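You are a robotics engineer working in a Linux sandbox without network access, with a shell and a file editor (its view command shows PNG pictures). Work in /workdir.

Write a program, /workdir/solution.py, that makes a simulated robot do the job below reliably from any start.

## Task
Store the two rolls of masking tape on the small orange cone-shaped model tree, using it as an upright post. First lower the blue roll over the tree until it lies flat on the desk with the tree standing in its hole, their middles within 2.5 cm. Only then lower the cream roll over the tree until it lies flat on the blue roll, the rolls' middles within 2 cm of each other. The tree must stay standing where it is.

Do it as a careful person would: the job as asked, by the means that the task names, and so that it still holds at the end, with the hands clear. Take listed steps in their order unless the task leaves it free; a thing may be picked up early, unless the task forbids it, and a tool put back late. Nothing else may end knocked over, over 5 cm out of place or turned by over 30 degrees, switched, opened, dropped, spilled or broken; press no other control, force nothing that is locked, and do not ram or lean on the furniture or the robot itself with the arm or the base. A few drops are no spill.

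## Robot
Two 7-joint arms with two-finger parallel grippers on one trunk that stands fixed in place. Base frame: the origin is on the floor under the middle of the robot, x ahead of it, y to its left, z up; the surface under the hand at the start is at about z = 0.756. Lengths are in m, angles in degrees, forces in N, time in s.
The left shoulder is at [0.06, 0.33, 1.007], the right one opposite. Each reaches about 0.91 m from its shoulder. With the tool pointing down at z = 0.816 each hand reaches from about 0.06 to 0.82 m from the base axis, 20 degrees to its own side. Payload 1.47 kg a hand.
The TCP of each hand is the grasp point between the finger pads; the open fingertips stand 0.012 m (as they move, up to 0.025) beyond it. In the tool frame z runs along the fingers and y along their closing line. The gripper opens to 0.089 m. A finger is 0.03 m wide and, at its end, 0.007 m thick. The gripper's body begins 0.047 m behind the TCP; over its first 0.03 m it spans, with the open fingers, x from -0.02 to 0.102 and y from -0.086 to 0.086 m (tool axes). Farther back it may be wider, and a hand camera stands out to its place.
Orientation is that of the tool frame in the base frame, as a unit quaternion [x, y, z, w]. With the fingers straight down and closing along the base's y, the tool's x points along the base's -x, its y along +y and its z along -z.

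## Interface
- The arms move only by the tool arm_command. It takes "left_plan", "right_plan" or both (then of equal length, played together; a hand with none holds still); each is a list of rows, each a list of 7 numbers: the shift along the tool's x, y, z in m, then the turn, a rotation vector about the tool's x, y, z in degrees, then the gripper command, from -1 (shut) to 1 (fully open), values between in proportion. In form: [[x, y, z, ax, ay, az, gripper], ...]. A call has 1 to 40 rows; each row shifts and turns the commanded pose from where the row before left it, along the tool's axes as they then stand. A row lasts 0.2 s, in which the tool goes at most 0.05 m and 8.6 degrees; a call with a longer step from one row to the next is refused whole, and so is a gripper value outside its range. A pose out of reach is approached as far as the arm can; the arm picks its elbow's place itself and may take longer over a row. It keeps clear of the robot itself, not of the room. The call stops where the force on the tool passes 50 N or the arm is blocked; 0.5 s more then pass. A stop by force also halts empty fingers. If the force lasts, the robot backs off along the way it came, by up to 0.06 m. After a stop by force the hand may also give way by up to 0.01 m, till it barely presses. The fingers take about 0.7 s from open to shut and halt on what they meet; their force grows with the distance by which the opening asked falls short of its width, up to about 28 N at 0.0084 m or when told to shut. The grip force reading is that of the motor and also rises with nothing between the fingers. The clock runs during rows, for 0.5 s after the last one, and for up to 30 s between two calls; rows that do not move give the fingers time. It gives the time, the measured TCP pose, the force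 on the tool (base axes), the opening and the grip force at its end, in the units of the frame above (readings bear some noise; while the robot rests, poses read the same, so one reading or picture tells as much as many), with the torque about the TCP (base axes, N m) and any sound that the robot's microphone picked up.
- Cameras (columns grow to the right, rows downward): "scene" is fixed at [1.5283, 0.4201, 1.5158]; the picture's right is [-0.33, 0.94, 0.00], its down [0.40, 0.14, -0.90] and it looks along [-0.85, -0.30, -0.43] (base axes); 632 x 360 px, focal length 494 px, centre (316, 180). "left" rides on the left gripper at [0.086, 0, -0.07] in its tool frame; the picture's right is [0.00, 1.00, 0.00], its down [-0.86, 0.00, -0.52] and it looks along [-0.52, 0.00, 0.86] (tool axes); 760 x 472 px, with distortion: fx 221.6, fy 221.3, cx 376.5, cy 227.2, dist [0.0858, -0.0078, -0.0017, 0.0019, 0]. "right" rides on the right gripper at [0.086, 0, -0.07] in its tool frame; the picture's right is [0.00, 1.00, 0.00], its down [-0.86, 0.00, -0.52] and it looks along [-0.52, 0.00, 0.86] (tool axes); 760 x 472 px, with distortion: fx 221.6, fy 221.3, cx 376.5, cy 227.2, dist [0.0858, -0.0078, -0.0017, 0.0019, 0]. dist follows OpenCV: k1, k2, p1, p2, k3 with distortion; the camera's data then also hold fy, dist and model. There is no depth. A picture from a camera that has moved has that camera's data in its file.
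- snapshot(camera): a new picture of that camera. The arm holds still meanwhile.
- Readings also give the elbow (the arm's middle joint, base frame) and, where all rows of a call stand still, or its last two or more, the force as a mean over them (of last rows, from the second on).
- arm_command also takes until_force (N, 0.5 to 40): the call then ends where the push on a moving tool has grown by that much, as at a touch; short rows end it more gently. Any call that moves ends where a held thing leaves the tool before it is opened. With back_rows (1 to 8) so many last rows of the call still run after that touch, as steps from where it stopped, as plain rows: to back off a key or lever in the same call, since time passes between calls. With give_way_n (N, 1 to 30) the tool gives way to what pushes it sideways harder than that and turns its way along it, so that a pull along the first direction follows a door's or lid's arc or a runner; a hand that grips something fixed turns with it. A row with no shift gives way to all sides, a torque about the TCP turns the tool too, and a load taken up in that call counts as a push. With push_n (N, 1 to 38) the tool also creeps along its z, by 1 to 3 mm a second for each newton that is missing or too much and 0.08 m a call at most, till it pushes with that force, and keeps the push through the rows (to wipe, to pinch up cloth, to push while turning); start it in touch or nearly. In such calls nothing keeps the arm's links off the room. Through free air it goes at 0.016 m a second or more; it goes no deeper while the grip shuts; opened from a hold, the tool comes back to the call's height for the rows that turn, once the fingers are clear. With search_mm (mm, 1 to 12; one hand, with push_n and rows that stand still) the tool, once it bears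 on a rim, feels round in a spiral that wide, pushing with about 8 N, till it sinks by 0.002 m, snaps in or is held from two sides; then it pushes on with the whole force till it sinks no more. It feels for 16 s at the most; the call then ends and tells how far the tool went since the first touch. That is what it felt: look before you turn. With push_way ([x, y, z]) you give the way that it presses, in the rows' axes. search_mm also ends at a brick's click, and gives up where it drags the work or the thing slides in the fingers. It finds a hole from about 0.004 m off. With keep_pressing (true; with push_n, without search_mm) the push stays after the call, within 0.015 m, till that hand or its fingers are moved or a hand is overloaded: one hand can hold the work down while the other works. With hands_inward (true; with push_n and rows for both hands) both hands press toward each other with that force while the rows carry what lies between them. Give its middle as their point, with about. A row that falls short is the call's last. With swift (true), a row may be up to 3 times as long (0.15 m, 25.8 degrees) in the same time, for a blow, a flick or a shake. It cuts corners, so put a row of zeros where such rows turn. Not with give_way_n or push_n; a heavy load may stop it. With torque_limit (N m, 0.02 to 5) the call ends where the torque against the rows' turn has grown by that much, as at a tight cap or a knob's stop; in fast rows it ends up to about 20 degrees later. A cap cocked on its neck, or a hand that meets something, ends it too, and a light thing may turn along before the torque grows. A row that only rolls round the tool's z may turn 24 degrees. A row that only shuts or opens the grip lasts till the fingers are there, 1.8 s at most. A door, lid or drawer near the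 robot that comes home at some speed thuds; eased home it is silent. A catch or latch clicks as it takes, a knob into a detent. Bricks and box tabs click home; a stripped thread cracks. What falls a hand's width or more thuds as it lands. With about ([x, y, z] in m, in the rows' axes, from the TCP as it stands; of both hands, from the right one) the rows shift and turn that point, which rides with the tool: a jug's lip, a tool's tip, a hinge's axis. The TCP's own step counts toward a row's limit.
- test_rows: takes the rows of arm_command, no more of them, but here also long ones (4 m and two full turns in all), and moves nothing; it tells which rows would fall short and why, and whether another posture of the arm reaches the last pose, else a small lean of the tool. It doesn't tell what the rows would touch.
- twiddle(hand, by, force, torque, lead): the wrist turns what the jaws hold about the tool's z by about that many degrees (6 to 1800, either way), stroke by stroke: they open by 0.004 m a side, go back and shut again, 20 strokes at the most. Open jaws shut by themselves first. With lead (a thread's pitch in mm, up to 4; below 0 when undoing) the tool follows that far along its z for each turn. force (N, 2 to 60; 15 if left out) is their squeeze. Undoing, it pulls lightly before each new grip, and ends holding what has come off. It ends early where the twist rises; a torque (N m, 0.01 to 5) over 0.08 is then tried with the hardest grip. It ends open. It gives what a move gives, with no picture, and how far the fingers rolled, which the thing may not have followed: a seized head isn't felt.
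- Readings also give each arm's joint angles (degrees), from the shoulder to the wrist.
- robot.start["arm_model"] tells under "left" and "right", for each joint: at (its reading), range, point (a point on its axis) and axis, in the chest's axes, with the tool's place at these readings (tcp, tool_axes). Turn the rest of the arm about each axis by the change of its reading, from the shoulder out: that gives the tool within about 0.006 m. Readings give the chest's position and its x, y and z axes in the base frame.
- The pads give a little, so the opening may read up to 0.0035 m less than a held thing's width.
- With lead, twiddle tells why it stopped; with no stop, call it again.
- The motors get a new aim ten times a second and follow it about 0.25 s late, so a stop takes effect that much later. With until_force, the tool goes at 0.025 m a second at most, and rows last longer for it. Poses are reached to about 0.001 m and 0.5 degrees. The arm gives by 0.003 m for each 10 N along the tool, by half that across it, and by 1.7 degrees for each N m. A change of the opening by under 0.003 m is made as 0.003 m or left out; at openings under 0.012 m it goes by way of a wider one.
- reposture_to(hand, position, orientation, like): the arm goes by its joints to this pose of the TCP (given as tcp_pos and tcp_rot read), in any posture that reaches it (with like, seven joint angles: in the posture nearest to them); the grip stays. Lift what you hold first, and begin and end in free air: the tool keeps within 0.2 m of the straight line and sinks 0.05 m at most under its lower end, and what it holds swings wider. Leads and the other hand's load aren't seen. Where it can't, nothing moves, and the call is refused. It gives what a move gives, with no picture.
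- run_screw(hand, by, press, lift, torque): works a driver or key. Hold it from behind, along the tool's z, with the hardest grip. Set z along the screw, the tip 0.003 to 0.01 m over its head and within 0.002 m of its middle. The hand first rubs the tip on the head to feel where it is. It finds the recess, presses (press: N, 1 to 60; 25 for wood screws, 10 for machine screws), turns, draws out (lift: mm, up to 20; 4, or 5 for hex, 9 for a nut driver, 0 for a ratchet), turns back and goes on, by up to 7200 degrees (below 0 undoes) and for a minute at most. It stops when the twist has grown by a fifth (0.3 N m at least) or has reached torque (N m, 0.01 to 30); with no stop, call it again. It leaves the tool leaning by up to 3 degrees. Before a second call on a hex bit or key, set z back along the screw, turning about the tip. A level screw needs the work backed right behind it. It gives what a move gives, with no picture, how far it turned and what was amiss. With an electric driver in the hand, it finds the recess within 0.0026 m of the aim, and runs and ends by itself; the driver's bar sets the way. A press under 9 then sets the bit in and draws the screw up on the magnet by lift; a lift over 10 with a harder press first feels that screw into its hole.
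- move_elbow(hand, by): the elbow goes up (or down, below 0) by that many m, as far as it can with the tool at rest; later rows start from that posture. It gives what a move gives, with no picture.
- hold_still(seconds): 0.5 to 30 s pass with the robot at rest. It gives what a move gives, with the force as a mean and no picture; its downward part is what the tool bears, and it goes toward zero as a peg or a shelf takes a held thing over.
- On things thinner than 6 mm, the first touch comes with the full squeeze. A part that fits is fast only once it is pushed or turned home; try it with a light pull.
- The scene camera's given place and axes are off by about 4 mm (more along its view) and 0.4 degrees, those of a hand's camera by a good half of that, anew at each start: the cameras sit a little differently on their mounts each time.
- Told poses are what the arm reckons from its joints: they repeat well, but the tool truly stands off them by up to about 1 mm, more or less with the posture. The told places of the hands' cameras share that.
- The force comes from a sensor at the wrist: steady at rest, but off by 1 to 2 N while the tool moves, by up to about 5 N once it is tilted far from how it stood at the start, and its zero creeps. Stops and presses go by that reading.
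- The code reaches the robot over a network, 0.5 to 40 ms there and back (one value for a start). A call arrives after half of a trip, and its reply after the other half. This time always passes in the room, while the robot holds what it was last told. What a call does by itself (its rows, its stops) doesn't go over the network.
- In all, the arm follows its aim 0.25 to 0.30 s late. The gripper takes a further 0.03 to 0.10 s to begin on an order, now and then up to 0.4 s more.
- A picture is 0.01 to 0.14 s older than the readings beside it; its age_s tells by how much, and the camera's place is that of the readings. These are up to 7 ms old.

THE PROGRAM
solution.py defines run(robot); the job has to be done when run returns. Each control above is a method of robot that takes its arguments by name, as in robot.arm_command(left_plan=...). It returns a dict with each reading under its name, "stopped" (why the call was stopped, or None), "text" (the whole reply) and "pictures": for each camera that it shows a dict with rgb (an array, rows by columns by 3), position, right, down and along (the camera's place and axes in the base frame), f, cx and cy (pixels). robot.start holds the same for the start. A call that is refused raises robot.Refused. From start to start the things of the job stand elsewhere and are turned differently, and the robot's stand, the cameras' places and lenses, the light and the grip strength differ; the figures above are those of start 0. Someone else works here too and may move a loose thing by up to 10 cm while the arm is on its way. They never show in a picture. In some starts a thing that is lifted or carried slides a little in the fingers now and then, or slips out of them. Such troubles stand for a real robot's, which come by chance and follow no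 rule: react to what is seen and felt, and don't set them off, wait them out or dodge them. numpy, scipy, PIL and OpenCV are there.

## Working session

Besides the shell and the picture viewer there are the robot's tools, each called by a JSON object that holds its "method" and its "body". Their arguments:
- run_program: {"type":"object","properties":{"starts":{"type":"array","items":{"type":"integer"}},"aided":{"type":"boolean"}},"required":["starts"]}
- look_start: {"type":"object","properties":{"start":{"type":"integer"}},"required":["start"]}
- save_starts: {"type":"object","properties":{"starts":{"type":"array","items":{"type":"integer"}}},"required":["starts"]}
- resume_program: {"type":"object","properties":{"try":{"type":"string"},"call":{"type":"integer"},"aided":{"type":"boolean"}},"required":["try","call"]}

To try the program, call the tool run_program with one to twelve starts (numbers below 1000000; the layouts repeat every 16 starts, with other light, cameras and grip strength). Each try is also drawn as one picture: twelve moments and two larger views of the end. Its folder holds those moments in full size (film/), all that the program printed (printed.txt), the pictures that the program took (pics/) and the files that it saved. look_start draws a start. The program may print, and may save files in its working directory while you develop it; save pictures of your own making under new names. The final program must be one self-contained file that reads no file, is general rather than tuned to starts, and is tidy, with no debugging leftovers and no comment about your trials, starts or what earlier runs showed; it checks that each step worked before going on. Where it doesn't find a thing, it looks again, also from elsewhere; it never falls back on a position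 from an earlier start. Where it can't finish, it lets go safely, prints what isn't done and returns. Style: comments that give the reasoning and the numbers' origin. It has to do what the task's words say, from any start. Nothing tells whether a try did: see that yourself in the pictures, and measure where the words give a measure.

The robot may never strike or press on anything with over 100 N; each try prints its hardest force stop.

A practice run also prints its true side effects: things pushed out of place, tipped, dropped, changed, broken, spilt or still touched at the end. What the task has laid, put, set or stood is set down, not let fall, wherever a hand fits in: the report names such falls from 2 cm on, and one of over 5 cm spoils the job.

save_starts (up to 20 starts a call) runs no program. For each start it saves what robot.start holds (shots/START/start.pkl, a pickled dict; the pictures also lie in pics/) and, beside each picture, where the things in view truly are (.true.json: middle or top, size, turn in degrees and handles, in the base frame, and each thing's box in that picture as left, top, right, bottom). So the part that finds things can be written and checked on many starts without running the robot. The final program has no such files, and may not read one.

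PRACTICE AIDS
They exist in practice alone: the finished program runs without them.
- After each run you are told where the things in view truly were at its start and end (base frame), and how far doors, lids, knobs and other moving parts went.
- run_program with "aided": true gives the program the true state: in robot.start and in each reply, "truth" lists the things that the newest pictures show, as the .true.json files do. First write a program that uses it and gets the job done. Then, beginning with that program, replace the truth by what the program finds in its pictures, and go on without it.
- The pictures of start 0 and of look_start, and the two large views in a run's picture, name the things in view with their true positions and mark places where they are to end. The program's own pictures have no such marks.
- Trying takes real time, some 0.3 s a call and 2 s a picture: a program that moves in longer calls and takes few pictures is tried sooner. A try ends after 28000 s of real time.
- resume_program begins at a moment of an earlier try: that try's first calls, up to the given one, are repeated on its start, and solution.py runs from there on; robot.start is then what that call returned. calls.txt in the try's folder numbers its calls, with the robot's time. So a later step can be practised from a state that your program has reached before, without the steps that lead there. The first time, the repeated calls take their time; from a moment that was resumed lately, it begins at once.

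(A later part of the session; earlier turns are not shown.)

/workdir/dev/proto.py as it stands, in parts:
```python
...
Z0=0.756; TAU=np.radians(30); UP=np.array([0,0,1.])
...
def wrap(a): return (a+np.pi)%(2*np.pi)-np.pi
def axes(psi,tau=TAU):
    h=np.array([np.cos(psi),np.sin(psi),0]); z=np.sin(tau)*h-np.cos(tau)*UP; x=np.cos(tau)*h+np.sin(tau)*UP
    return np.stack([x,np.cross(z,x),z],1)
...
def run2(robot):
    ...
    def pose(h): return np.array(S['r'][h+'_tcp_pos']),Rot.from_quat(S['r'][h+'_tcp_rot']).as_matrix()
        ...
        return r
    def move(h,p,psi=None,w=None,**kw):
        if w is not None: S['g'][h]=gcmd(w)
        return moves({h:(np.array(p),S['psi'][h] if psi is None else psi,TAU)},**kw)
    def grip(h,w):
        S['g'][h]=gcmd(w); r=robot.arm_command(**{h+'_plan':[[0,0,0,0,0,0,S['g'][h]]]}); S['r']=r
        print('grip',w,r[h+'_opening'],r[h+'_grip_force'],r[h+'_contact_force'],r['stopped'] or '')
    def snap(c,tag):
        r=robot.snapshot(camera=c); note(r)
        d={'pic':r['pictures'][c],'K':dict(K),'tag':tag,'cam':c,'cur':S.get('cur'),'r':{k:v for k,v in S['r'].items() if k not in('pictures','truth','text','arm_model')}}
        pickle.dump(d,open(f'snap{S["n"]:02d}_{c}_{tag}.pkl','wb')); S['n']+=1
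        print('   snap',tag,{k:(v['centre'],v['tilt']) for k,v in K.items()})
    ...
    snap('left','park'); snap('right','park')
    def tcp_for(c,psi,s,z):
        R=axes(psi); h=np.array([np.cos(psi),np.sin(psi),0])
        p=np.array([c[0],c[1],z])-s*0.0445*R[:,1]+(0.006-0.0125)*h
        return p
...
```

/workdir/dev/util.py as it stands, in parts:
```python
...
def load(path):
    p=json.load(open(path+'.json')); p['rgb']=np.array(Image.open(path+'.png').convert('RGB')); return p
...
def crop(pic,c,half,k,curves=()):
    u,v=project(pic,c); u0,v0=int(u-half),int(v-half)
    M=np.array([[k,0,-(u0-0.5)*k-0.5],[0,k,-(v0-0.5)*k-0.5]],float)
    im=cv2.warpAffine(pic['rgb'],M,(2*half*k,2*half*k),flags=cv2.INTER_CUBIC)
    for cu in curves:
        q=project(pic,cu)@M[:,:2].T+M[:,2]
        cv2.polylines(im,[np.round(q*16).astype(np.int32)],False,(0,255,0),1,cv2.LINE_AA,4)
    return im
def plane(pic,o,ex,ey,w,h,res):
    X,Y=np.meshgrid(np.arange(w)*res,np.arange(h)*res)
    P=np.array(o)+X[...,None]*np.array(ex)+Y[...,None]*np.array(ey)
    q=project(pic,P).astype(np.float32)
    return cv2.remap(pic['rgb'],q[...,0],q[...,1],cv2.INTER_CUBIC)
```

```bash
cd /workdir/runs && for s in 19 24 26 28 30; do echo == $s; grep -E "snap (hover|low|bottom|moved|lost|lifted|beside|over|near)|PICK|grip 0 " 004_start$s/log.txt | sed "s/'//g;s/snap//;s/tree: ([^)]*), //" | cut -c1-110 | head -24; done
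```

```text
== 19
PICK blue left 45.0 1
    hover {cream: ([0.557, -0.212, 0.768], 0), blue: ([0.463, 0.249, 0.768], 0)}
    low {cream: ([0.557, -0.212, 0.768], 0), blue: ([0.461, 0.249, 0.769], 0)}
    bottom {cream: ([0.557, -0.212, 0.768], 0), blue: ([0.382, 0.263, 0.768], 0)}
    moved {cream: ([0.557, -0.212, 0.768], 0), blue: ([0.382, 0.263, 0.768], 0)}
PICK blue left 75.0 1
    hover {cream: ([0.557, -0.212, 0.768], 0), blue: ([0.382, 0.263, 0.768], 0)}
    low {cream: ([0.557, -0.212, 0.768], 0), blue: ([0.382, 0.263, 0.768], 0)}
    bottom {cream: ([0.557, -0.212, 0.768], 0), blue: ([0.382, 0.263, 0.768], 0)}
grip 0 0.0216 26.7 [0.3, -0.5, 1.6] 
    lifted {cream: ([0.557, -0.212, 0.768], 0), blue: ([0.382, 0.263, 0.869], 0)}
    beside {cream: ([0.557, -0.212, 0.768], 0), blue: ([0.457, -0.018, 0.869], 1)}
    over {cream: ([0.557, -0.212, 0.768], 0), blue: ([0.406, 0.066, 0.869], 1)}
    lower {cream: ([0.557, -0.212, 0.768], 0), blue: ([0.404, 0.065, 0.828], 0)}
    near {cream: ([0.557, -0.212, 0.768], 0), blue: ([0.403, 0.064, 0.776], 1)}
PICK cream right -29.999999999999996 -1
    hover {cream: ([0.557, -0.212, 0.768], 0), blue: ([0.403, 0.064, 0.768], 0)}
    low {cream: ([0.557, -0.212, 0.768], 0), blue: ([0.403, 0.064, 0.768], 0)}
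    bottom {cream: ([0.557, -0.212, 0.768], 0), blue: ([0.403, 0.064, 0.768], 0)}
grip 0 0.0213 27.1 [-0.3, -0.5, -0.1] 
    lifted {cream: ([0.556, -0.211, 0.869], 1), blue: ([0.403, 0.064, 0.768], 0)}
    beside {cream: ([0.457, 0.137, 0.869], 7), blue: ([0.403, 0.064, 0.768], 0)}
    over {cream: ([0.408, 0.055, 0.869], 7), blue: ([0.403, 0.064, 0.768], 0)}
    lower {cream: ([0.404, 0.055, 0.828], 6), blue: ([0.403, 0.064, 0.768], 0)}
== 24
PICK blue left 59.99999999999999 -1
    hover {cream: ([0.334, -0.096, 0.768], 0), blue: ([0.39, 0.418, 0.768], 0)}
    low {cream: ([0.334, -0.096, 0.768], 0), blue: ([0.39, 0.418, 0.768], 0)}
    bottom {cream: ([0.334, -0.096, 0.768], 0), blue: ([0.39, 0.418, 0.768], 0)}
grip 0 0.0211 28.0 [0.2, -0.3, -0.1] 
    lifted {cream: ([0.334, -0.096, 0.768], 0), blue: ([0.389, 0.421, 0.867], 4)}
    beside {cream: ([0.334, -0.096, 0.768], 0), blue: ([0.39, 0.217, 0.768], 0)}
    lost {cream: ([0.334, -0.096, 0.768], 0), blue: ([0.39, 0.217, 0.768], 0)}
PICK blue left -105.00000000000001 -1
    hover {cream: ([0.334, -0.096, 0.768], 0), blue: ([0.39, 0.217, 0.768], 0)}
    low {cream: ([0.334, -0.096, 0.768], 0), blue: ([0.39, 0.217, 0.768], 0)}
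    bottom {cream: ([0.334, -0.096, 0.768], 0), blue: ([0.39, 0.217, 0.768], 0)}
grip 0 0.0215 28.3 [0.2, 0.0, 0.2] 
    lifted {cream: ([0.334, -0.096, 0.768], 0), blue: ([0.388, 0.218, 0.869], 0)}
    beside {cream: ([0.334, -0.096, 0.768], 0), blue: ([0.384, 0.211, 0.868], 0)}
    over {cream: ([0.334, -0.096, 0.768], 0), blue: ([0.384, 0.114, 0.869], 0)}
    lower {cream: ([0.334, -0.096, 0.768], 0), blue: ([0.382, 0.115, 0.829], 0)}
    near {cream: ([0.334, -0.096, 0.768], 0), blue: ([0.382, 0.113, 0.777], 0)}
PICK cream left -29.999999999999996 -1
    hover {cream: ([0.334, -0.096, 0.768], 0), blue: ([0.383, 0.113, 0.768], 0)}
    low {cream: ([0.334, -0.096, 0.768], 0), blue: ([0.383, 0.113, 0.768], 0)}
    bottom {cream: ([0.334, -0.096, 0.768], 0), blue: ([0.383, 0.113, 0.768], 0)}
grip 0 0.0215 27.9 [0.5, -0.1, 0.1] 
    lifted {cream: ([0.335, -0.095, 0.868], 1), blue: ([0.383, 0.113, 0.768], 0)}
== 26
PICK blue left -45.0 -1
    hover {cream: ([0.343, -0.107, 0.768], 0), blue: ([0.488, 0.315, 0.768], 0)}
    low {cream: ([0.343, -0.107, 0.768], 0), blue: ([0.488, 0.315, 0.768], 0)}
    bottom {cream: ([0.343, -0.107, 0.768], 0), blue: ([0.488, 0.315, 0.768], 0)}
grip 0 0.0212 27.9 [0.0, -0.4, 0.9] 
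    lifted {cream: ([0.343, -0.107, 0.768], 0), blue: ([0.489, 0.315, 0.768], 0)}
    lost {cream: ([0.343, -0.107, 0.768], 0), blue: ([0.489, 0.315, 0.768], 0)}
PICK blue left -45.0 -1
    hover {cream: ([0.343, -0.107, 0.768], 0), blue: ([0.489, 0.315, 0.768], 0)}
    low {cream: ([0.343, -0.107, 0.768], 0), blue: ([0.489, 0.315, 0.768], 0)}
    bottom {cream: ([0.343, -0.107, 0.768], 0), blue: ([0.489, 0.315, 0.768], 0)}
grip 0 0.0209 28.1 [-0.4, -0.2, 0.8] 
    lifted {cream: ([0.343, -0.107, 0.768], 0), blue: ([0.487, 0.315, 0.869], 0)}
    beside {cream: ([0.343, -0.107, 0.768], 0), blue: ([0.408, 0.19, 0.868], 0)}
    over {cream: ([0.343, -0.107, 0.768], 0), blue: ([0.382, 0.097, 0.869], 0)}
    lower {cream: ([0.343, -0.107, 0.768], 0), blue: ([0.381, 0.098, 0.829], 0)}
    near {cream: ([0.343, -0.107, 0.768], 0), blue: ([0.38, 0.098, 0.777], 0)}
PICK cream right -45.0 -1
    hover {cream: ([0.343, -0.107, 0.768], 0), blue: ([0.381, 0.097, 0.768], 0)}
    low {cream: ([0.343, -0.107, 0.768], 0), blue: ([0.381, 0.097, 0.768], 0)}
    bottom {cream: ([0.343, -0.107, 0.768], 0), blue: ([0.381, 0.097, 0.768], 0)}
grip 0 0.0216 27.1 [-0.2, 0.0, -0.3] 
    lifted {cream: ([0.341, -0.12, 0.768], 0), blue: ([0.381, 0.097, 0.768], 0)}
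    lost {cream: ([0.341, -0.12, 0.768], 0), blue: ([0.381, 0.097, 0.768], 0)}
== 28
PICK blue left -29.999999999999996 -1
    hover {cream: ([0.412, -0.114, 0.768], 0), blue: ([0.474, 0.417, 0.768], 0)}
    low {cream: ([0.412, -0.114, 0.768], 0), blue: ([0.484, 0.41, 0.769], 0)}
    moved {cream: ([0.412, -0.114, 0.768], 0), blue: ([0.538, 0.37, 0.768], 0)}
PICK blue left -29.999999999999996 -1
    hover {cream: ([0.412, -0.114, 0.768], 0), blue: ([0.538, 0.37, 0.768], 0)}
    low {cream: ([0.412, -0.114, 0.768], 0), blue: ([0.538, 0.37, 0.768], 0)}
    bottom {cream: ([0.412, -0.114, 0.768], 0), blue: ([0.538, 0.37, 0.768], 0)}
grip 0 0.0216 27.5 [-0.5, -0.9, 0.1] 
    lifted {cream: ([0.412, -0.114, 0.768], 0), blue: ([0.538, 0.37, 0.868], 1)}
    beside {cream: ([0.412, -0.114, 0.768], 0), blue: ([0.406, 0.232, 0.867], 0)}
    over {cream: ([0.412, -0.114, 0.768], 0), blue: ([0.405, 0.135, 0.867], 0)}
    lower {cream: ([0.412, -0.114, 0.768], 0), blue: ([0.402, 0.134, 0.829], 0)}
    near {cream: ([0.412, -0.114, 0.768], 0), blue: ([0.402, 0.135, 0.777], 0)}
PICK cream left -29.999999999999996 -1
    hover {cream: ([0.412, -0.114, 0.768], 0), blue: ([0.402, 0.135, 0.768], 0)}
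    low {cream: ([0.412, -0.114, 0.768], 0), blue: ([0.402, 0.135, 0.768], 0)}
    bottom {cream: ([0.412, -0.114, 0.768], 0), blue: ([0.402, 0.135, 0.768], 0)}
grip 0 0.0212 27.9 [-1.1, -1.1, -0.3] 
    lifted {cream: ([0.411, -0.115, 0.869], 0), blue: ([0.402, 0.135, 0.768], 0)}
    beside {cream: ([0.405, 0.232, 0.867], 1), blue: ([0.402, 0.135, 0.768], 0)}
    over {cream: ([0.406, 0.135, 0.867], 0), blue: ([0.402, 0.135, 0.768], 0)}
    lower {cream: ([0.4, 0.134, 0.828], 0), blue: ([0.402, 0.135, 0.768], 0)}
    near {cream: ([0.402, 0.136, 0.802], 1), blue: ([0.402, 0.135, 0.768], 0)}
== 30
PICK blue left 59.99999999999999 1
    hover {cream: ([0.411, -0.289, 0.768], 0), blue: ([0.421, 0.229, 0.768], 0)}
    low {cream: ([0.411, -0.289, 0.768], 0), blue: ([0.423, 0.179, 0.768], 0)}
    moved {cream: ([0.411, -0.289, 0.768], 0), blue: ([0.424, 0.153, 0.768], 0)}
PICK blue left 29.999999999999996 1
    hover {cream: ([0.411, -0.289, 0.768], 0), blue: ([0.424, 0.153, 0.768], 0)}
    low {cream: ([0.411, -0.289, 0.768], 0), blue: ([0.424, 0.153, 0.768], 0)}
    bottom {cream: ([0.411, -0.289, 0.768], 0), blue: ([0.424, 0.153, 0.768], 0)}
grip 0 0.0212 27.8 [-0.5, 0.0, -0.1] 
    lifted {cream: ([0.411, -0.289, 0.768], 0), blue: ([0.424, 0.152, 0.869], 0)}
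    beside {cream: ([0.411, -0.289, 0.768], 0), blue: ([0.442, -0.171, 0.869], 0)}
    over {cream: ([0.411, -0.289, 0.768], 0), blue: ([0.391, -0.087, 0.867], 0)}
    lower {cream: ([0.411, -0.289, 0.768], 0), blue: ([0.388, -0.088, 0.829], 0)}
    near {cream: ([0.411, -0.289, 0.768], 0), blue: ([0.388, -0.089, 0.777], 0)}
PICK cream right -75.0 -1
    hover {cream: ([0.411, -0.289, 0.768], 0), blue: ([0.388, -0.089, 0.768], 0)}
    low {cream: ([0.411, -0.289, 0.768], 0), blue: ([0.388, -0.089, 0.768], 0)}
    bottom {cream: ([0.411, -0.289, 0.768], 0), blue: ([0.388, -0.089, 0.768], 0)}
grip 0 0.0212 28.0 [-0.8, 0.2, -0.1] 
    lifted {cream: ([0.41, -0.289, 0.869], 0), blue: ([0.388, -0.089, 0.768], 0)}
    beside {cream: ([0.439, -0.014, 0.868], 0), blue: ([0.388, -0.089, 0.768], 0)}
    over {cream: ([0.39, -0.099, 0.869], 0), blue: ([0.388, -0.089, 0.768], 0)}
    lower {cream: ([0.388, -0.098, 0.828], 0), blue: ([0.388, -0.089, 0.768], 0)}
    near {cream: ([0.387, -0.097, 0.801], 0), blue: ([0.388, -0.089, 0.768], 0)}
```

```bash
cd /workdir && python3 - <<'EOF'
s=open('dev/proto.py').read()
head=s[:s.index("    def tcp_for(")]
head=head.replace("def axes(psi,tau=TAU):","def axes(psi,tau):").replace("def move(h,p,psi=None,w=None,**kw):","def move(h,p,psi=None,w=None,tau=None,**kw):").replace("else psi,TAU)},**kw)","else psi,S['tau'][h] if tau is None else tau)},**kw)")
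head=head.replace("        pickle.dump(d,","        if tag!='p': pickle.dump(d,")
body='''
    import sys
    S['cur']='blue'; h='left'; s=-1; psi=np.radians(-15); hd=np.array([np.cos(psi),np.sin(psi),0]); home=np.array(K['blue']['centre'])
    for deg,tang in ((30,0.003),(22,0.003),(15,0.003),(15,0.007),(8,0.007),(0,0.0)):
        tau=np.radians(deg); Y=axes(psi,tau)[:,1]
        zt=0.003+0.015*np.sin(tau); zg=Z0+zt+0.025*np.cos(tau)
        front=0.015*np.cos(tau); back=-0.015*np.cos(tau)-0.022*np.tan(tau)
        off=-(front+back)/2-0.025*np.sin(tau)
        def tcp(c,z): return np.array([c[0],c[1],z])-s*0.045*Y+off*hd
        for att in range(3):
            c=np.array(K['blue']['centre'])
            move(h,tcp(c,Z0+0.15),psi,w=0.046,tau=tau); move(h,tcp(c,Z0+0.07)); robot.hold_still(seconds=1.5); snap(h,'p')
            if np.linalg.norm(np.array(K['blue']['centre'])-c)>0.005: move(h,tcp(c,Z0+0.15)); continue
            move(h,tcp(c,zg),step=0.008); grip(h,0); move(h,tcp(c,zg+0.1)); snap(h,'p')
            if S['r'][h+'_opening']>0.01: break
        T=np.array(K['tree']['centre'])
        move(h,tcp(T,zg+0.1)); snap(h,'p')
        if S['r'][h+'_opening']<0.01: continue
        rel=np.array(K['blue']['centre'])-pose(h)[0]
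        goal=T-s*0.013*Y-tang*hd; goal[2]=Z0+0.0135
        base=goal-rel
        move(h,base+[0,0,0.1]); move(h,base+[0,0,0.02],step=0.01); move(h,base,step=0.003); snap(h,'in%d'%deg); snap('scene','in%d'%deg)
        for i in range(0,26):
            if i: move(h,base+s*Y*0.001*i); snap(h,'p')
            T2=np.array(K['tree']['centre'])
            if np.linalg.norm(T2-T)>0.0005 or K['tree']['tilt']>0: break
        d=T-np.array(K['blue']['centre'])
        sys.stderr.write(f"lean {deg} tang {tang} touch at step {i}: tree-roll along y {d@Y*s:.4f} along h {d@hd:.4f} rolltilt {K['blue']['tilt']} z {K['blue']['centre'][2]} tree {T2-T} {K['tree']['tilt']} open {S['r'][h+'_opening']}\\n")
        move(h,base,step=0.003); move(h,base+[0,0,0.1],step=0.01); move(h,tcp(home,zg+0.1)); move(h,tcp(home,zg+0.002),step=0.01); grip(h,0.04); move(h,tcp(home,zg+0.1)); snap(h,'p')
        if K['tree']['tilt']>3: break
'''
open('solution.py','w').write(head+body)
EOF
```

```text
(no output)
```

{"method": "run_program", "body": {"starts": [22], "aided": true}}

```text
start 22: the program ran to its end; ended at 228 s after 287 calls; force stops 0; side effects: none; picture: runs/005_start22/film.png
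truly, at the start (base frame, m): masking tape middle [0.436, 0.385, 0.768], turned 50.0 degrees; desk window side top [0.43, -0.01, 0.756], turned 90.0 degrees; masking tape middle [0.409, 0.031, 0.768], turned 167.0 degrees; model tree middle [0.474, 0.208, 0.796], turned 90.0 degrees; desk lamp arm middle [0.646, -0.134, 1.292], turned to 0.1 degrees (shut -15.0, open 35.0); calculator plus key middle [0.752, 0.062, 0.771], slid to -0.0 (shut 0.0, open 0.002); calculator equals key middle [0.752, 0.084, 0.771], slid to -0.0 (shut 0.0, open 0.002); calculator point key middle [0.752, 0.106, 0.771], slid to -0.0 (shut 0.0, open 0.002); calculator zero key middle [0.752, 0.128, 0.771], slid to -0.0 (shut 0.0, open 0.002); model lorry middle [0.7, 0.431, 0.776], turned 90.0 degrees; calculator minus key middle [0.774, 0.062, 0.771], slid to -0.0 (shut 0.0, open 0.002); calculator three key middle [0.774, 0.084, 0.771], slid to -0.0 (shut 0.0, open 0.002); calculator two key middle [0.774, 0.106, 0.771], slid to -0.0 (shut 0.0, open 0.002); calculator one key middle [0.774, 0.128, 0.771], slid to -0.0 (shut 0.0, open 0.002); calculator times key middle [0.796, 0.062, 0.771], slid to -0.0 (shut 0.0, open 0.002); calculator six key middle [0.796, 0.084, 0.771], slid to -0.0 (shut 0.0, open 0.002)
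truly, at the end (base frame, m): masking tape middle [0.436, 0.386, 0.768], turned 43.0 degrees; desk window side top [0.43, -0.01, 0.756], turned 90.0 degrees; masking tape middle [0.409, 0.031, 0.768], turned 167.0 degrees; model tree middle [0.475, 0.212, 0.796], turned 90.0 degrees; model lorry middle [0.7, 0.431, 0.776], turned 90.0 degrees; computer power button middle [0.642, -0.574, 0.891], slid to -0.0 (shut 0.0, open 0.002); desk lamp middle [0.655, -0.45, 1.041], turned 90.0 degrees; desk lamp switch middle [0.692, -0.42, 0.783], turned to -0.0 degrees (shut 0.0, open 40.0); calculator zero key middle [0.752, 0.128, 0.771], slid to -0.0 (shut 0.0, open 0.002); calculator point key middle [0.752, 0.106, 0.771], slid to -0.0 (shut 0.0, open 0.002); calculator one key middle [0.774, 0.128, 0.771], slid to -0.0 (shut 0.0, open 0.002); calculator equals key middle [0.752, 0.084, 0.771], slid to -0.0 (shut 0.0, open 0.002); calculator two key middle [0.774, 0.106, 0.771], slid to -0.0 (shut 0.0, open 0.002); calculator four key middle [0.796, 0.128, 0.771], slid to -0.0 (shut 0.0, open 0.002); calculator plus key middle [0.752, 0.062, 0.771], slid to -0.0 (shut 0.0, open 0.002); calculator three key middle [0.774, 0.084, 0.771], slid to -0.0 (shut 0.0, open 0.002)
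truly, parts that move: desk lamp arm turns from -15 (shut) to 35 (open) degrees: 0.1 at the start, 0.1 to 0.1 on the way, 0.1 at the end; calculator plus key slides from 0 (shut) to 2 (open) mm: -0 at the start, -0 to -0 on the way, -0 at the end; calculator equals key slides from 0 (shut) to 2 (open) mm: -0 at the start, -0 to -0 on the way, -0 at the end; calculator point key slides from 0 (shut) to 2 (open) mm: -0 at the start, -0 to -0 on the way, -0 at the end; calculator zero key slides from 0 (shut) to 2 (open) mm: -0 at the start, -0 to -0 on the way, -0 at the end; calculator minus key slides from 0 (shut) to 2 (open) mm: -0 at the start, -0 to -0 on the way, -0 at the end; calculator three key slides from 0 (shut) to 2 (open) mm: -0 at the start, -0 to -0 on the way, -0 at the end; calculator two key slides from 0 (shut) to 2 (open) mm: -0 at the start, -0 to -0 on the way, -0 at the end
lean 30 tang 0.003 touch at step 15: tree-roll along y -0.0024 along h 0.0027 rolltilt 1 z 0.769 tree [0.001 0.002 0.   ] 0 open 0.0217
lean 22 tang 0.003 touch at step 15: tree-roll along y -0.0024 along h 0.0027 rolltilt 1 z 0.769 tree [0.    0.001 0.   ] 0 open 0.0211
lean 15 tang 0.003 touch at step 15: tree-roll along y -0.0024 along h 0.0027 rolltilt 0 z 0.77 tree [0.    0.001 0.   ] 0 open 0.0208
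lean 15 tang 0.007 touch at step 16: tree-roll along y -0.0035 along h 0.0061 rolltilt 0 z 0.77 tree [0.    0.001 0.   ] 0 open 0.0208
lean 8 tang 0.007 touch at step 14: tree-roll along y -0.0013 along h 0.0066 rolltilt 0 z 0.769 tree [0.001 0.001 0.   ] 1 open 0.0208
lean 0 tang 0.0 touch at step 0: tree-roll along y 0.0123 along h -0.0043 rolltilt 2 z 0.781 tree [0.001 0.    0.   ] 1 open 0.0205
```

{"method": "save_starts", "body": {"starts": [32,33,34,35,36,37,38,39,40,41,42,43,44,45,46,47,48,49,50,51]}}

```text
shots/32: start.pkl, pics/000_scene.true.json, pics/000_right.true.json, pics/000_left.true.json
shots/33: start.pkl, pics/000_scene.true.json, pics/000_right.true.json, pics/000_left.true.json
shots/34: start.pkl, pics/000_scene.true.json, pics/000_right.true.json, pics/000_left.true.json
shots/35: start.pkl, pics/000_scene.true.json, pics/000_right.true.json, pics/000_left.true.json
shots/36: start.pkl, pics/000_scene.true.json, pics/000_right.true.json, pics/000_left.true.json
shots/37: start.pkl, pics/000_scene.true.json, pics/000_right.true.json, pics/000_left.true.json
shots/38: start.pkl, pics/000_scene.true.json, pics/000_right.true.json, pics/000_left.true.json
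shots/39: start.pkl, pics/000_scene.true.json, pics/000_right.true.json, pics/000_left.true.json
shots/40: start.pkl, pics/000_scene.true.json, pics/000_right.true.json, pics/000_left.true.json
shots/41: start.pkl, pics/000_scene.true.json, pics/000_right.true.json, pics/000_left.true.json
shots/42: start.pkl, pics/000_scene.true.json, pics/000_right.true.json, pics/000_left.true.json
shots/43: start.pkl, pics/000_scene.true.json, pics/000_right.true.json, pics/000_left.true.json
shots/44: start.pkl, pics/000_scene.true.json, pics/000_right.true.json, pics/000_left.true.json
shots/45: start.pkl, pics/000_scene.true.json, pics/000_right.true.json, pics/000_left.true.json
shots/46: start.pkl, pics/000_scene.true.json, pics/000_right.true.json, pics/000_left.true.json
shots/47: start.pkl, pics/000_scene.true.json, pics/000_right.true.json, pics/000_left.true.json
shots/48: start.pkl, pics/000_scene.true.json, pics/000_right.true.json, pics/000_left.true.json
shots/49: start.pkl, pics/000_scene.true.json, pics/000_right.true.json, pics/000_left.true.json
shots/50: start.pkl, pics/000_scene.true.json, pics/000_right.true.json, pics/000_left.true.json
shots/51: start.pkl, pics/000_scene.true.json, pics/000_right.true.json, pics/000_left.true.json
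```

{"method": "save_starts", "body": {"starts": [52,53,54,55,56,57,58,59,60,61,62,63,64,65,66,67,68,69,70,71]}}

```text
shots/52: start.pkl, pics/000_scene.true.json, pics/000_right.true.json, pics/000_left.true.json
shots/53: start.pkl, pics/000_scene.true.json, pics/000_right.true.json, pics/000_left.true.json
shots/54: start.pkl, pics/000_scene.true.json, pics/000_right.true.json, pics/000_left.true.json
shots/55: start.pkl, pics/000_scene.true.json, pics/000_right.true.json, pics/000_left.true.json
shots/56: start.pkl, pics/000_scene.true.json, pics/000_right.true.json, pics/000_left.true.json
shots/57: start.pkl, pics/000_scene.true.json, pics/000_right.true.json, pics/000_left.true.json
shots/58: start.pkl, pics/000_scene.true.json, pics/000_right.true.json, pics/000_left.true.json
shots/59: start.pkl, pics/000_scene.true.json, pics/000_right.true.json, pics/000_left.true.json
shots/60: start.pkl, pics/000_scene.true.json, pics/000_right.true.json, pics/000_left.true.json
shots/61: start.pkl, pics/000_scene.true.json, pics/000_right.true.json, pics/000_left.true.json
shots/62: start.pkl, pics/000_scene.true.json, pics/000_right.true.json, pics/000_left.true.json
shots/63: start.pkl, pics/000_scene.true.json, pics/000_right.true.json, pics/000_left.true.json
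shots/64: start.pkl, pics/000_scene.true.json, pics/000_right.true.json, pics/000_left.true.json
shots/65: start.pkl, pics/000_scene.true.json, pics/000_right.true.json, pics/000_left.true.json
shots/66: start.pkl, pics/000_scene.true.json, pics/000_right.true.json, pics/000_left.true.json
shots/67: start.pkl, pics/000_scene.true.json, pics/000_right.true.json, pics/000_left.true.json
shots/68: start.pkl, pics/000_scene.true.json, pics/000_right.true.json, pics/000_left.true.json
shots/69: start.pkl, pics/000_scene.true.json, pics/000_right.true.json, pics/000_left.true.json
shots/70: start.pkl, pics/000_scene.true.json, pics/000_right.true.json, pics/000_left.true.json
shots/71: start.pkl, pics/000_scene.true.json, pics/000_right.true.json, pics/000_left.true.json
```

{"method": "save_starts", "body": {"starts": [72,73,74,75,76,77,78,79,80,81,82,83,84,85,86,87,88,89,90,91]}}

```text
shots/72: start.pkl, pics/000_scene.true.json, pics/000_right.true.json, pics/000_left.true.json
shots/73: start.pkl, pics/000_scene.true.json, pics/000_right.true.json, pics/000_left.true.json
shots/74: start.pkl, pics/000_scene.true.json, pics/000_right.true.json, pics/000_left.true.json
shots/75: start.pkl, pics/000_scene.true.json, pics/000_right.true.json, pics/000_left.true.json
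shots/76: start.pkl, pics/000_scene.true.json, pics/000_right.true.json, pics/000_left.true.json
shots/77: start.pkl, pics/000_scene.true.json, pics/000_right.true.json, pics/000_left.true.json
shots/78: start.pkl, pics/000_scene.true.json, pics/000_right.true.json, pics/000_left.true.json
shots/79: start.pkl, pics/000_scene.true.json, pics/000_right.true.json, pics/000_left.true.json
shots/80: start.pkl, pics/000_scene.true.json, pics/000_right.true.json, pics/000_left.true.json
shots/81: start.pkl, pics/000_scene.true.json, pics/000_right.true.json, pics/000_left.true.json
shots/82: start.pkl, pics/000_scene.true.json, pics/000_right.true.json, pics/000_left.true.json
shots/83: start.pkl, pics/000_scene.true.json, pics/000_right.true.json, pics/000_left.true.json
shots/84: start.pkl, pics/000_scene.true.json, pics/000_right.true.json, pics/000_left.true.json
shots/85: start.pkl, pics/000_scene.true.json, pics/000_right.true.json, pics/000_left.true.json
shots/86: start.pkl, pics/000_scene.true.json, pics/000_right.true.json, pics/000_left.true.json
shots/87: start.pkl, pics/000_scene.true.json, pics/000_right.true.json, pics/000_left.true.json
shots/88: start.pkl, pics/000_scene.true.json, pics/000_right.true.json, pics/000_left.true.json
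shots/89: start.pkl, pics/000_scene.true.json, pics/000_right.true.json, pics/000_left.true.json
shots/90: start.pkl, pics/000_scene.true.json, pics/000_right.true.json, pics/000_left.true.json
shots/91: start.pkl, pics/000_scene.true.json, pics/000_right.true.json, pics/000_left.true.json
```

```bash
cd /workdir && cat >> dev/util.py <<'EOF'
import glob,os
def starts():
    out=[]
    for s in sorted(int(os.path.basename(p)) for p in glob.glob('/workdir/shots/*')):
        d=pickle.load(open(f'/workdir/shots/{s}/start.pkl','rb')); th={}
        for c in ['scene','left','right']:
            for t in json.load(open(f'/workdir/shots/{s}/pics/000_{c}.true.json'))['things']:
                if 'centre' in t: th[(t['name'],tuple(t['centre']))]=t
        rolls=sorted((t for k,t in th.items() if k[0]=='masking tape'),key=lambda t:t['centre'][1])
        K={'cream':rolls[0],'blue':rolls[-1],'tree':[t for k,t in th.items() if k[0]=='model tree'][0]}
        out.append((s,d,K))
    return out
def snaps(pat='00[34]_*'):
    for f in sorted(glob.glob(f'/workdir/runs/{pat}/snap*.pkl')):
        d=pickle.load(open(f,'rb')); d['f']=f.split('/runs/')[1]; yield d
def sheet(ims,n,path='/tmp/a.png'):
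    ims=list(ims)
    while len(ims)%n: ims.append(np.zeros_like(ims[0]))
    Image.fromarray(np.vstack([np.hstack(ims[i:i+n]) for i in range(0,len(ims),n)])).save(path)
EOF
python3 - <<'EOF'
import sys; sys.path.insert(0,'/workdir/dev')
from util import *
ims=[]
for s,d,K in starts():
    T=np.array(K['tree']['centre'])
    for c in ['scene','left','right']:
        im=crop(d['pictures'][c],T,40,1)
        if c=='scene': cv2.putText(im,str(s),(0,10),0,0.4,(0,255,0))
        ims.append(im)
sheet(ims,21)
EOF
```

```text
(no output)
```

View /tmp/a.png

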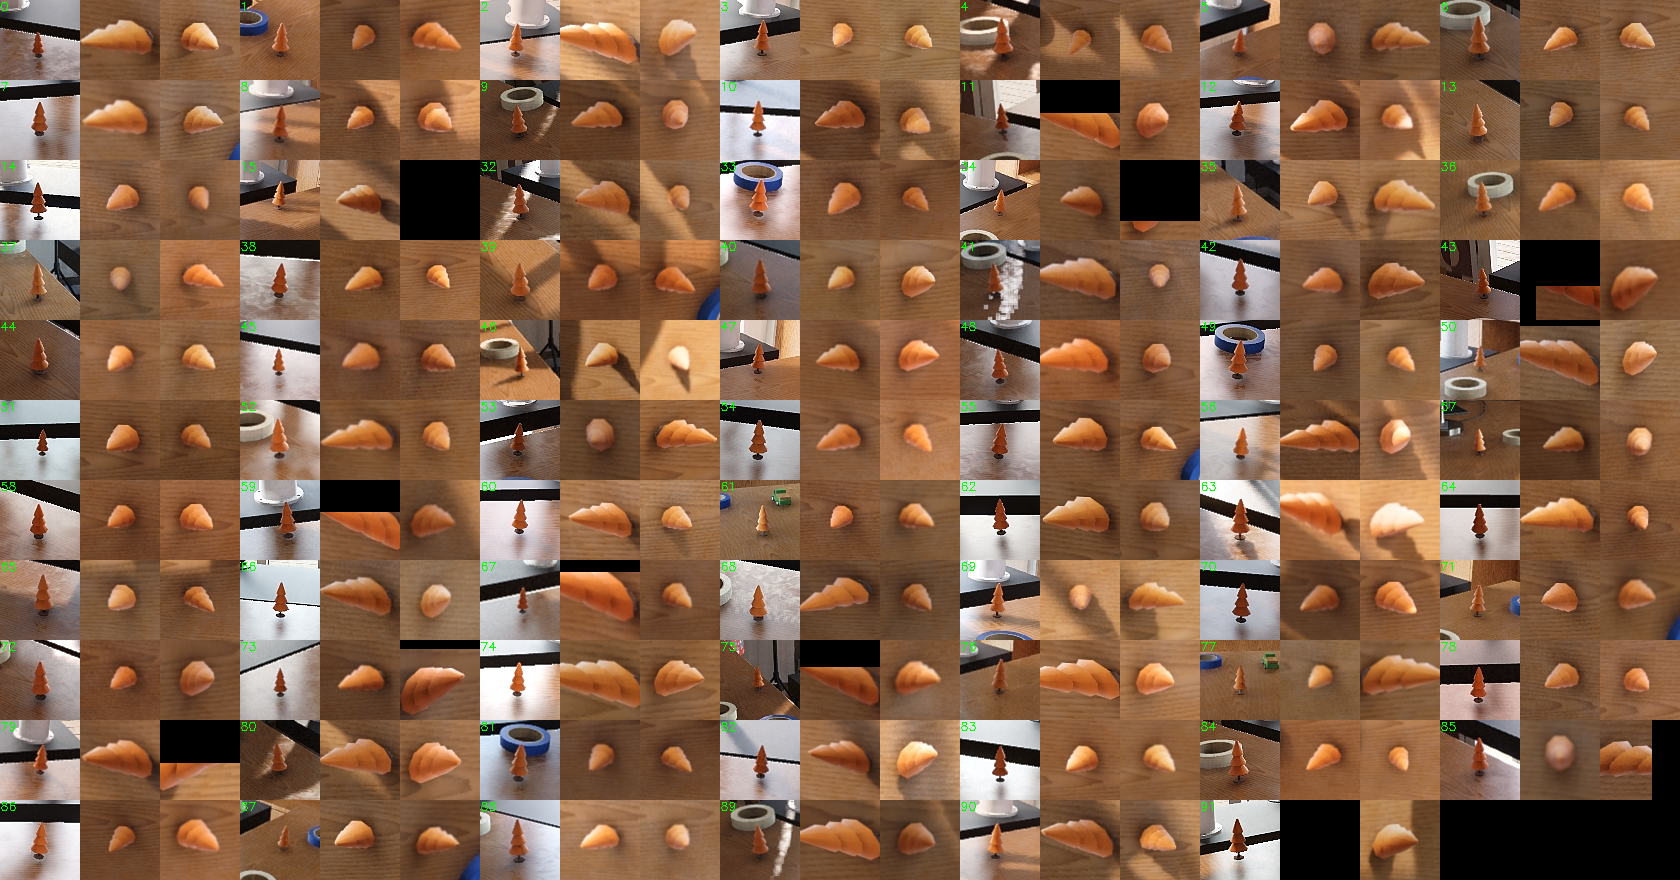

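```bash
cd /workdir && python3 - <<'EOF'
import sys; sys.path.insert(0,'/workdir/dev')
from util import *
ims=[]
for s,d,K in starts():
    for n,c in (('cream','right'),('blue','left')):
        T=np.array(K[n]['centre'])
        im=plane(d['pictures'][c],[T[0]+.1,T[1]+.1,0.781],[0,-1,0],[-1,0,0],100,100,0.002)
        if n=='cream': cv2.putText(im,str(s),(0,10),0,0.4,(0,255,0))
        ims.append(im)
sheet(ims,16)
ims=[]
for d in snaps('004*'):
    if d['tag'] in('beside','lower','check') and d['cur']=='cream' or d['tag'] in ('beside',): ims.append(cv2.resize(d['pic']['rgb'],(304,189),interpolation=cv2.INTER_AREA))
sheet(ims[:48],6,'/tmp/b.png')
EOF
```

```text
(no output)
```

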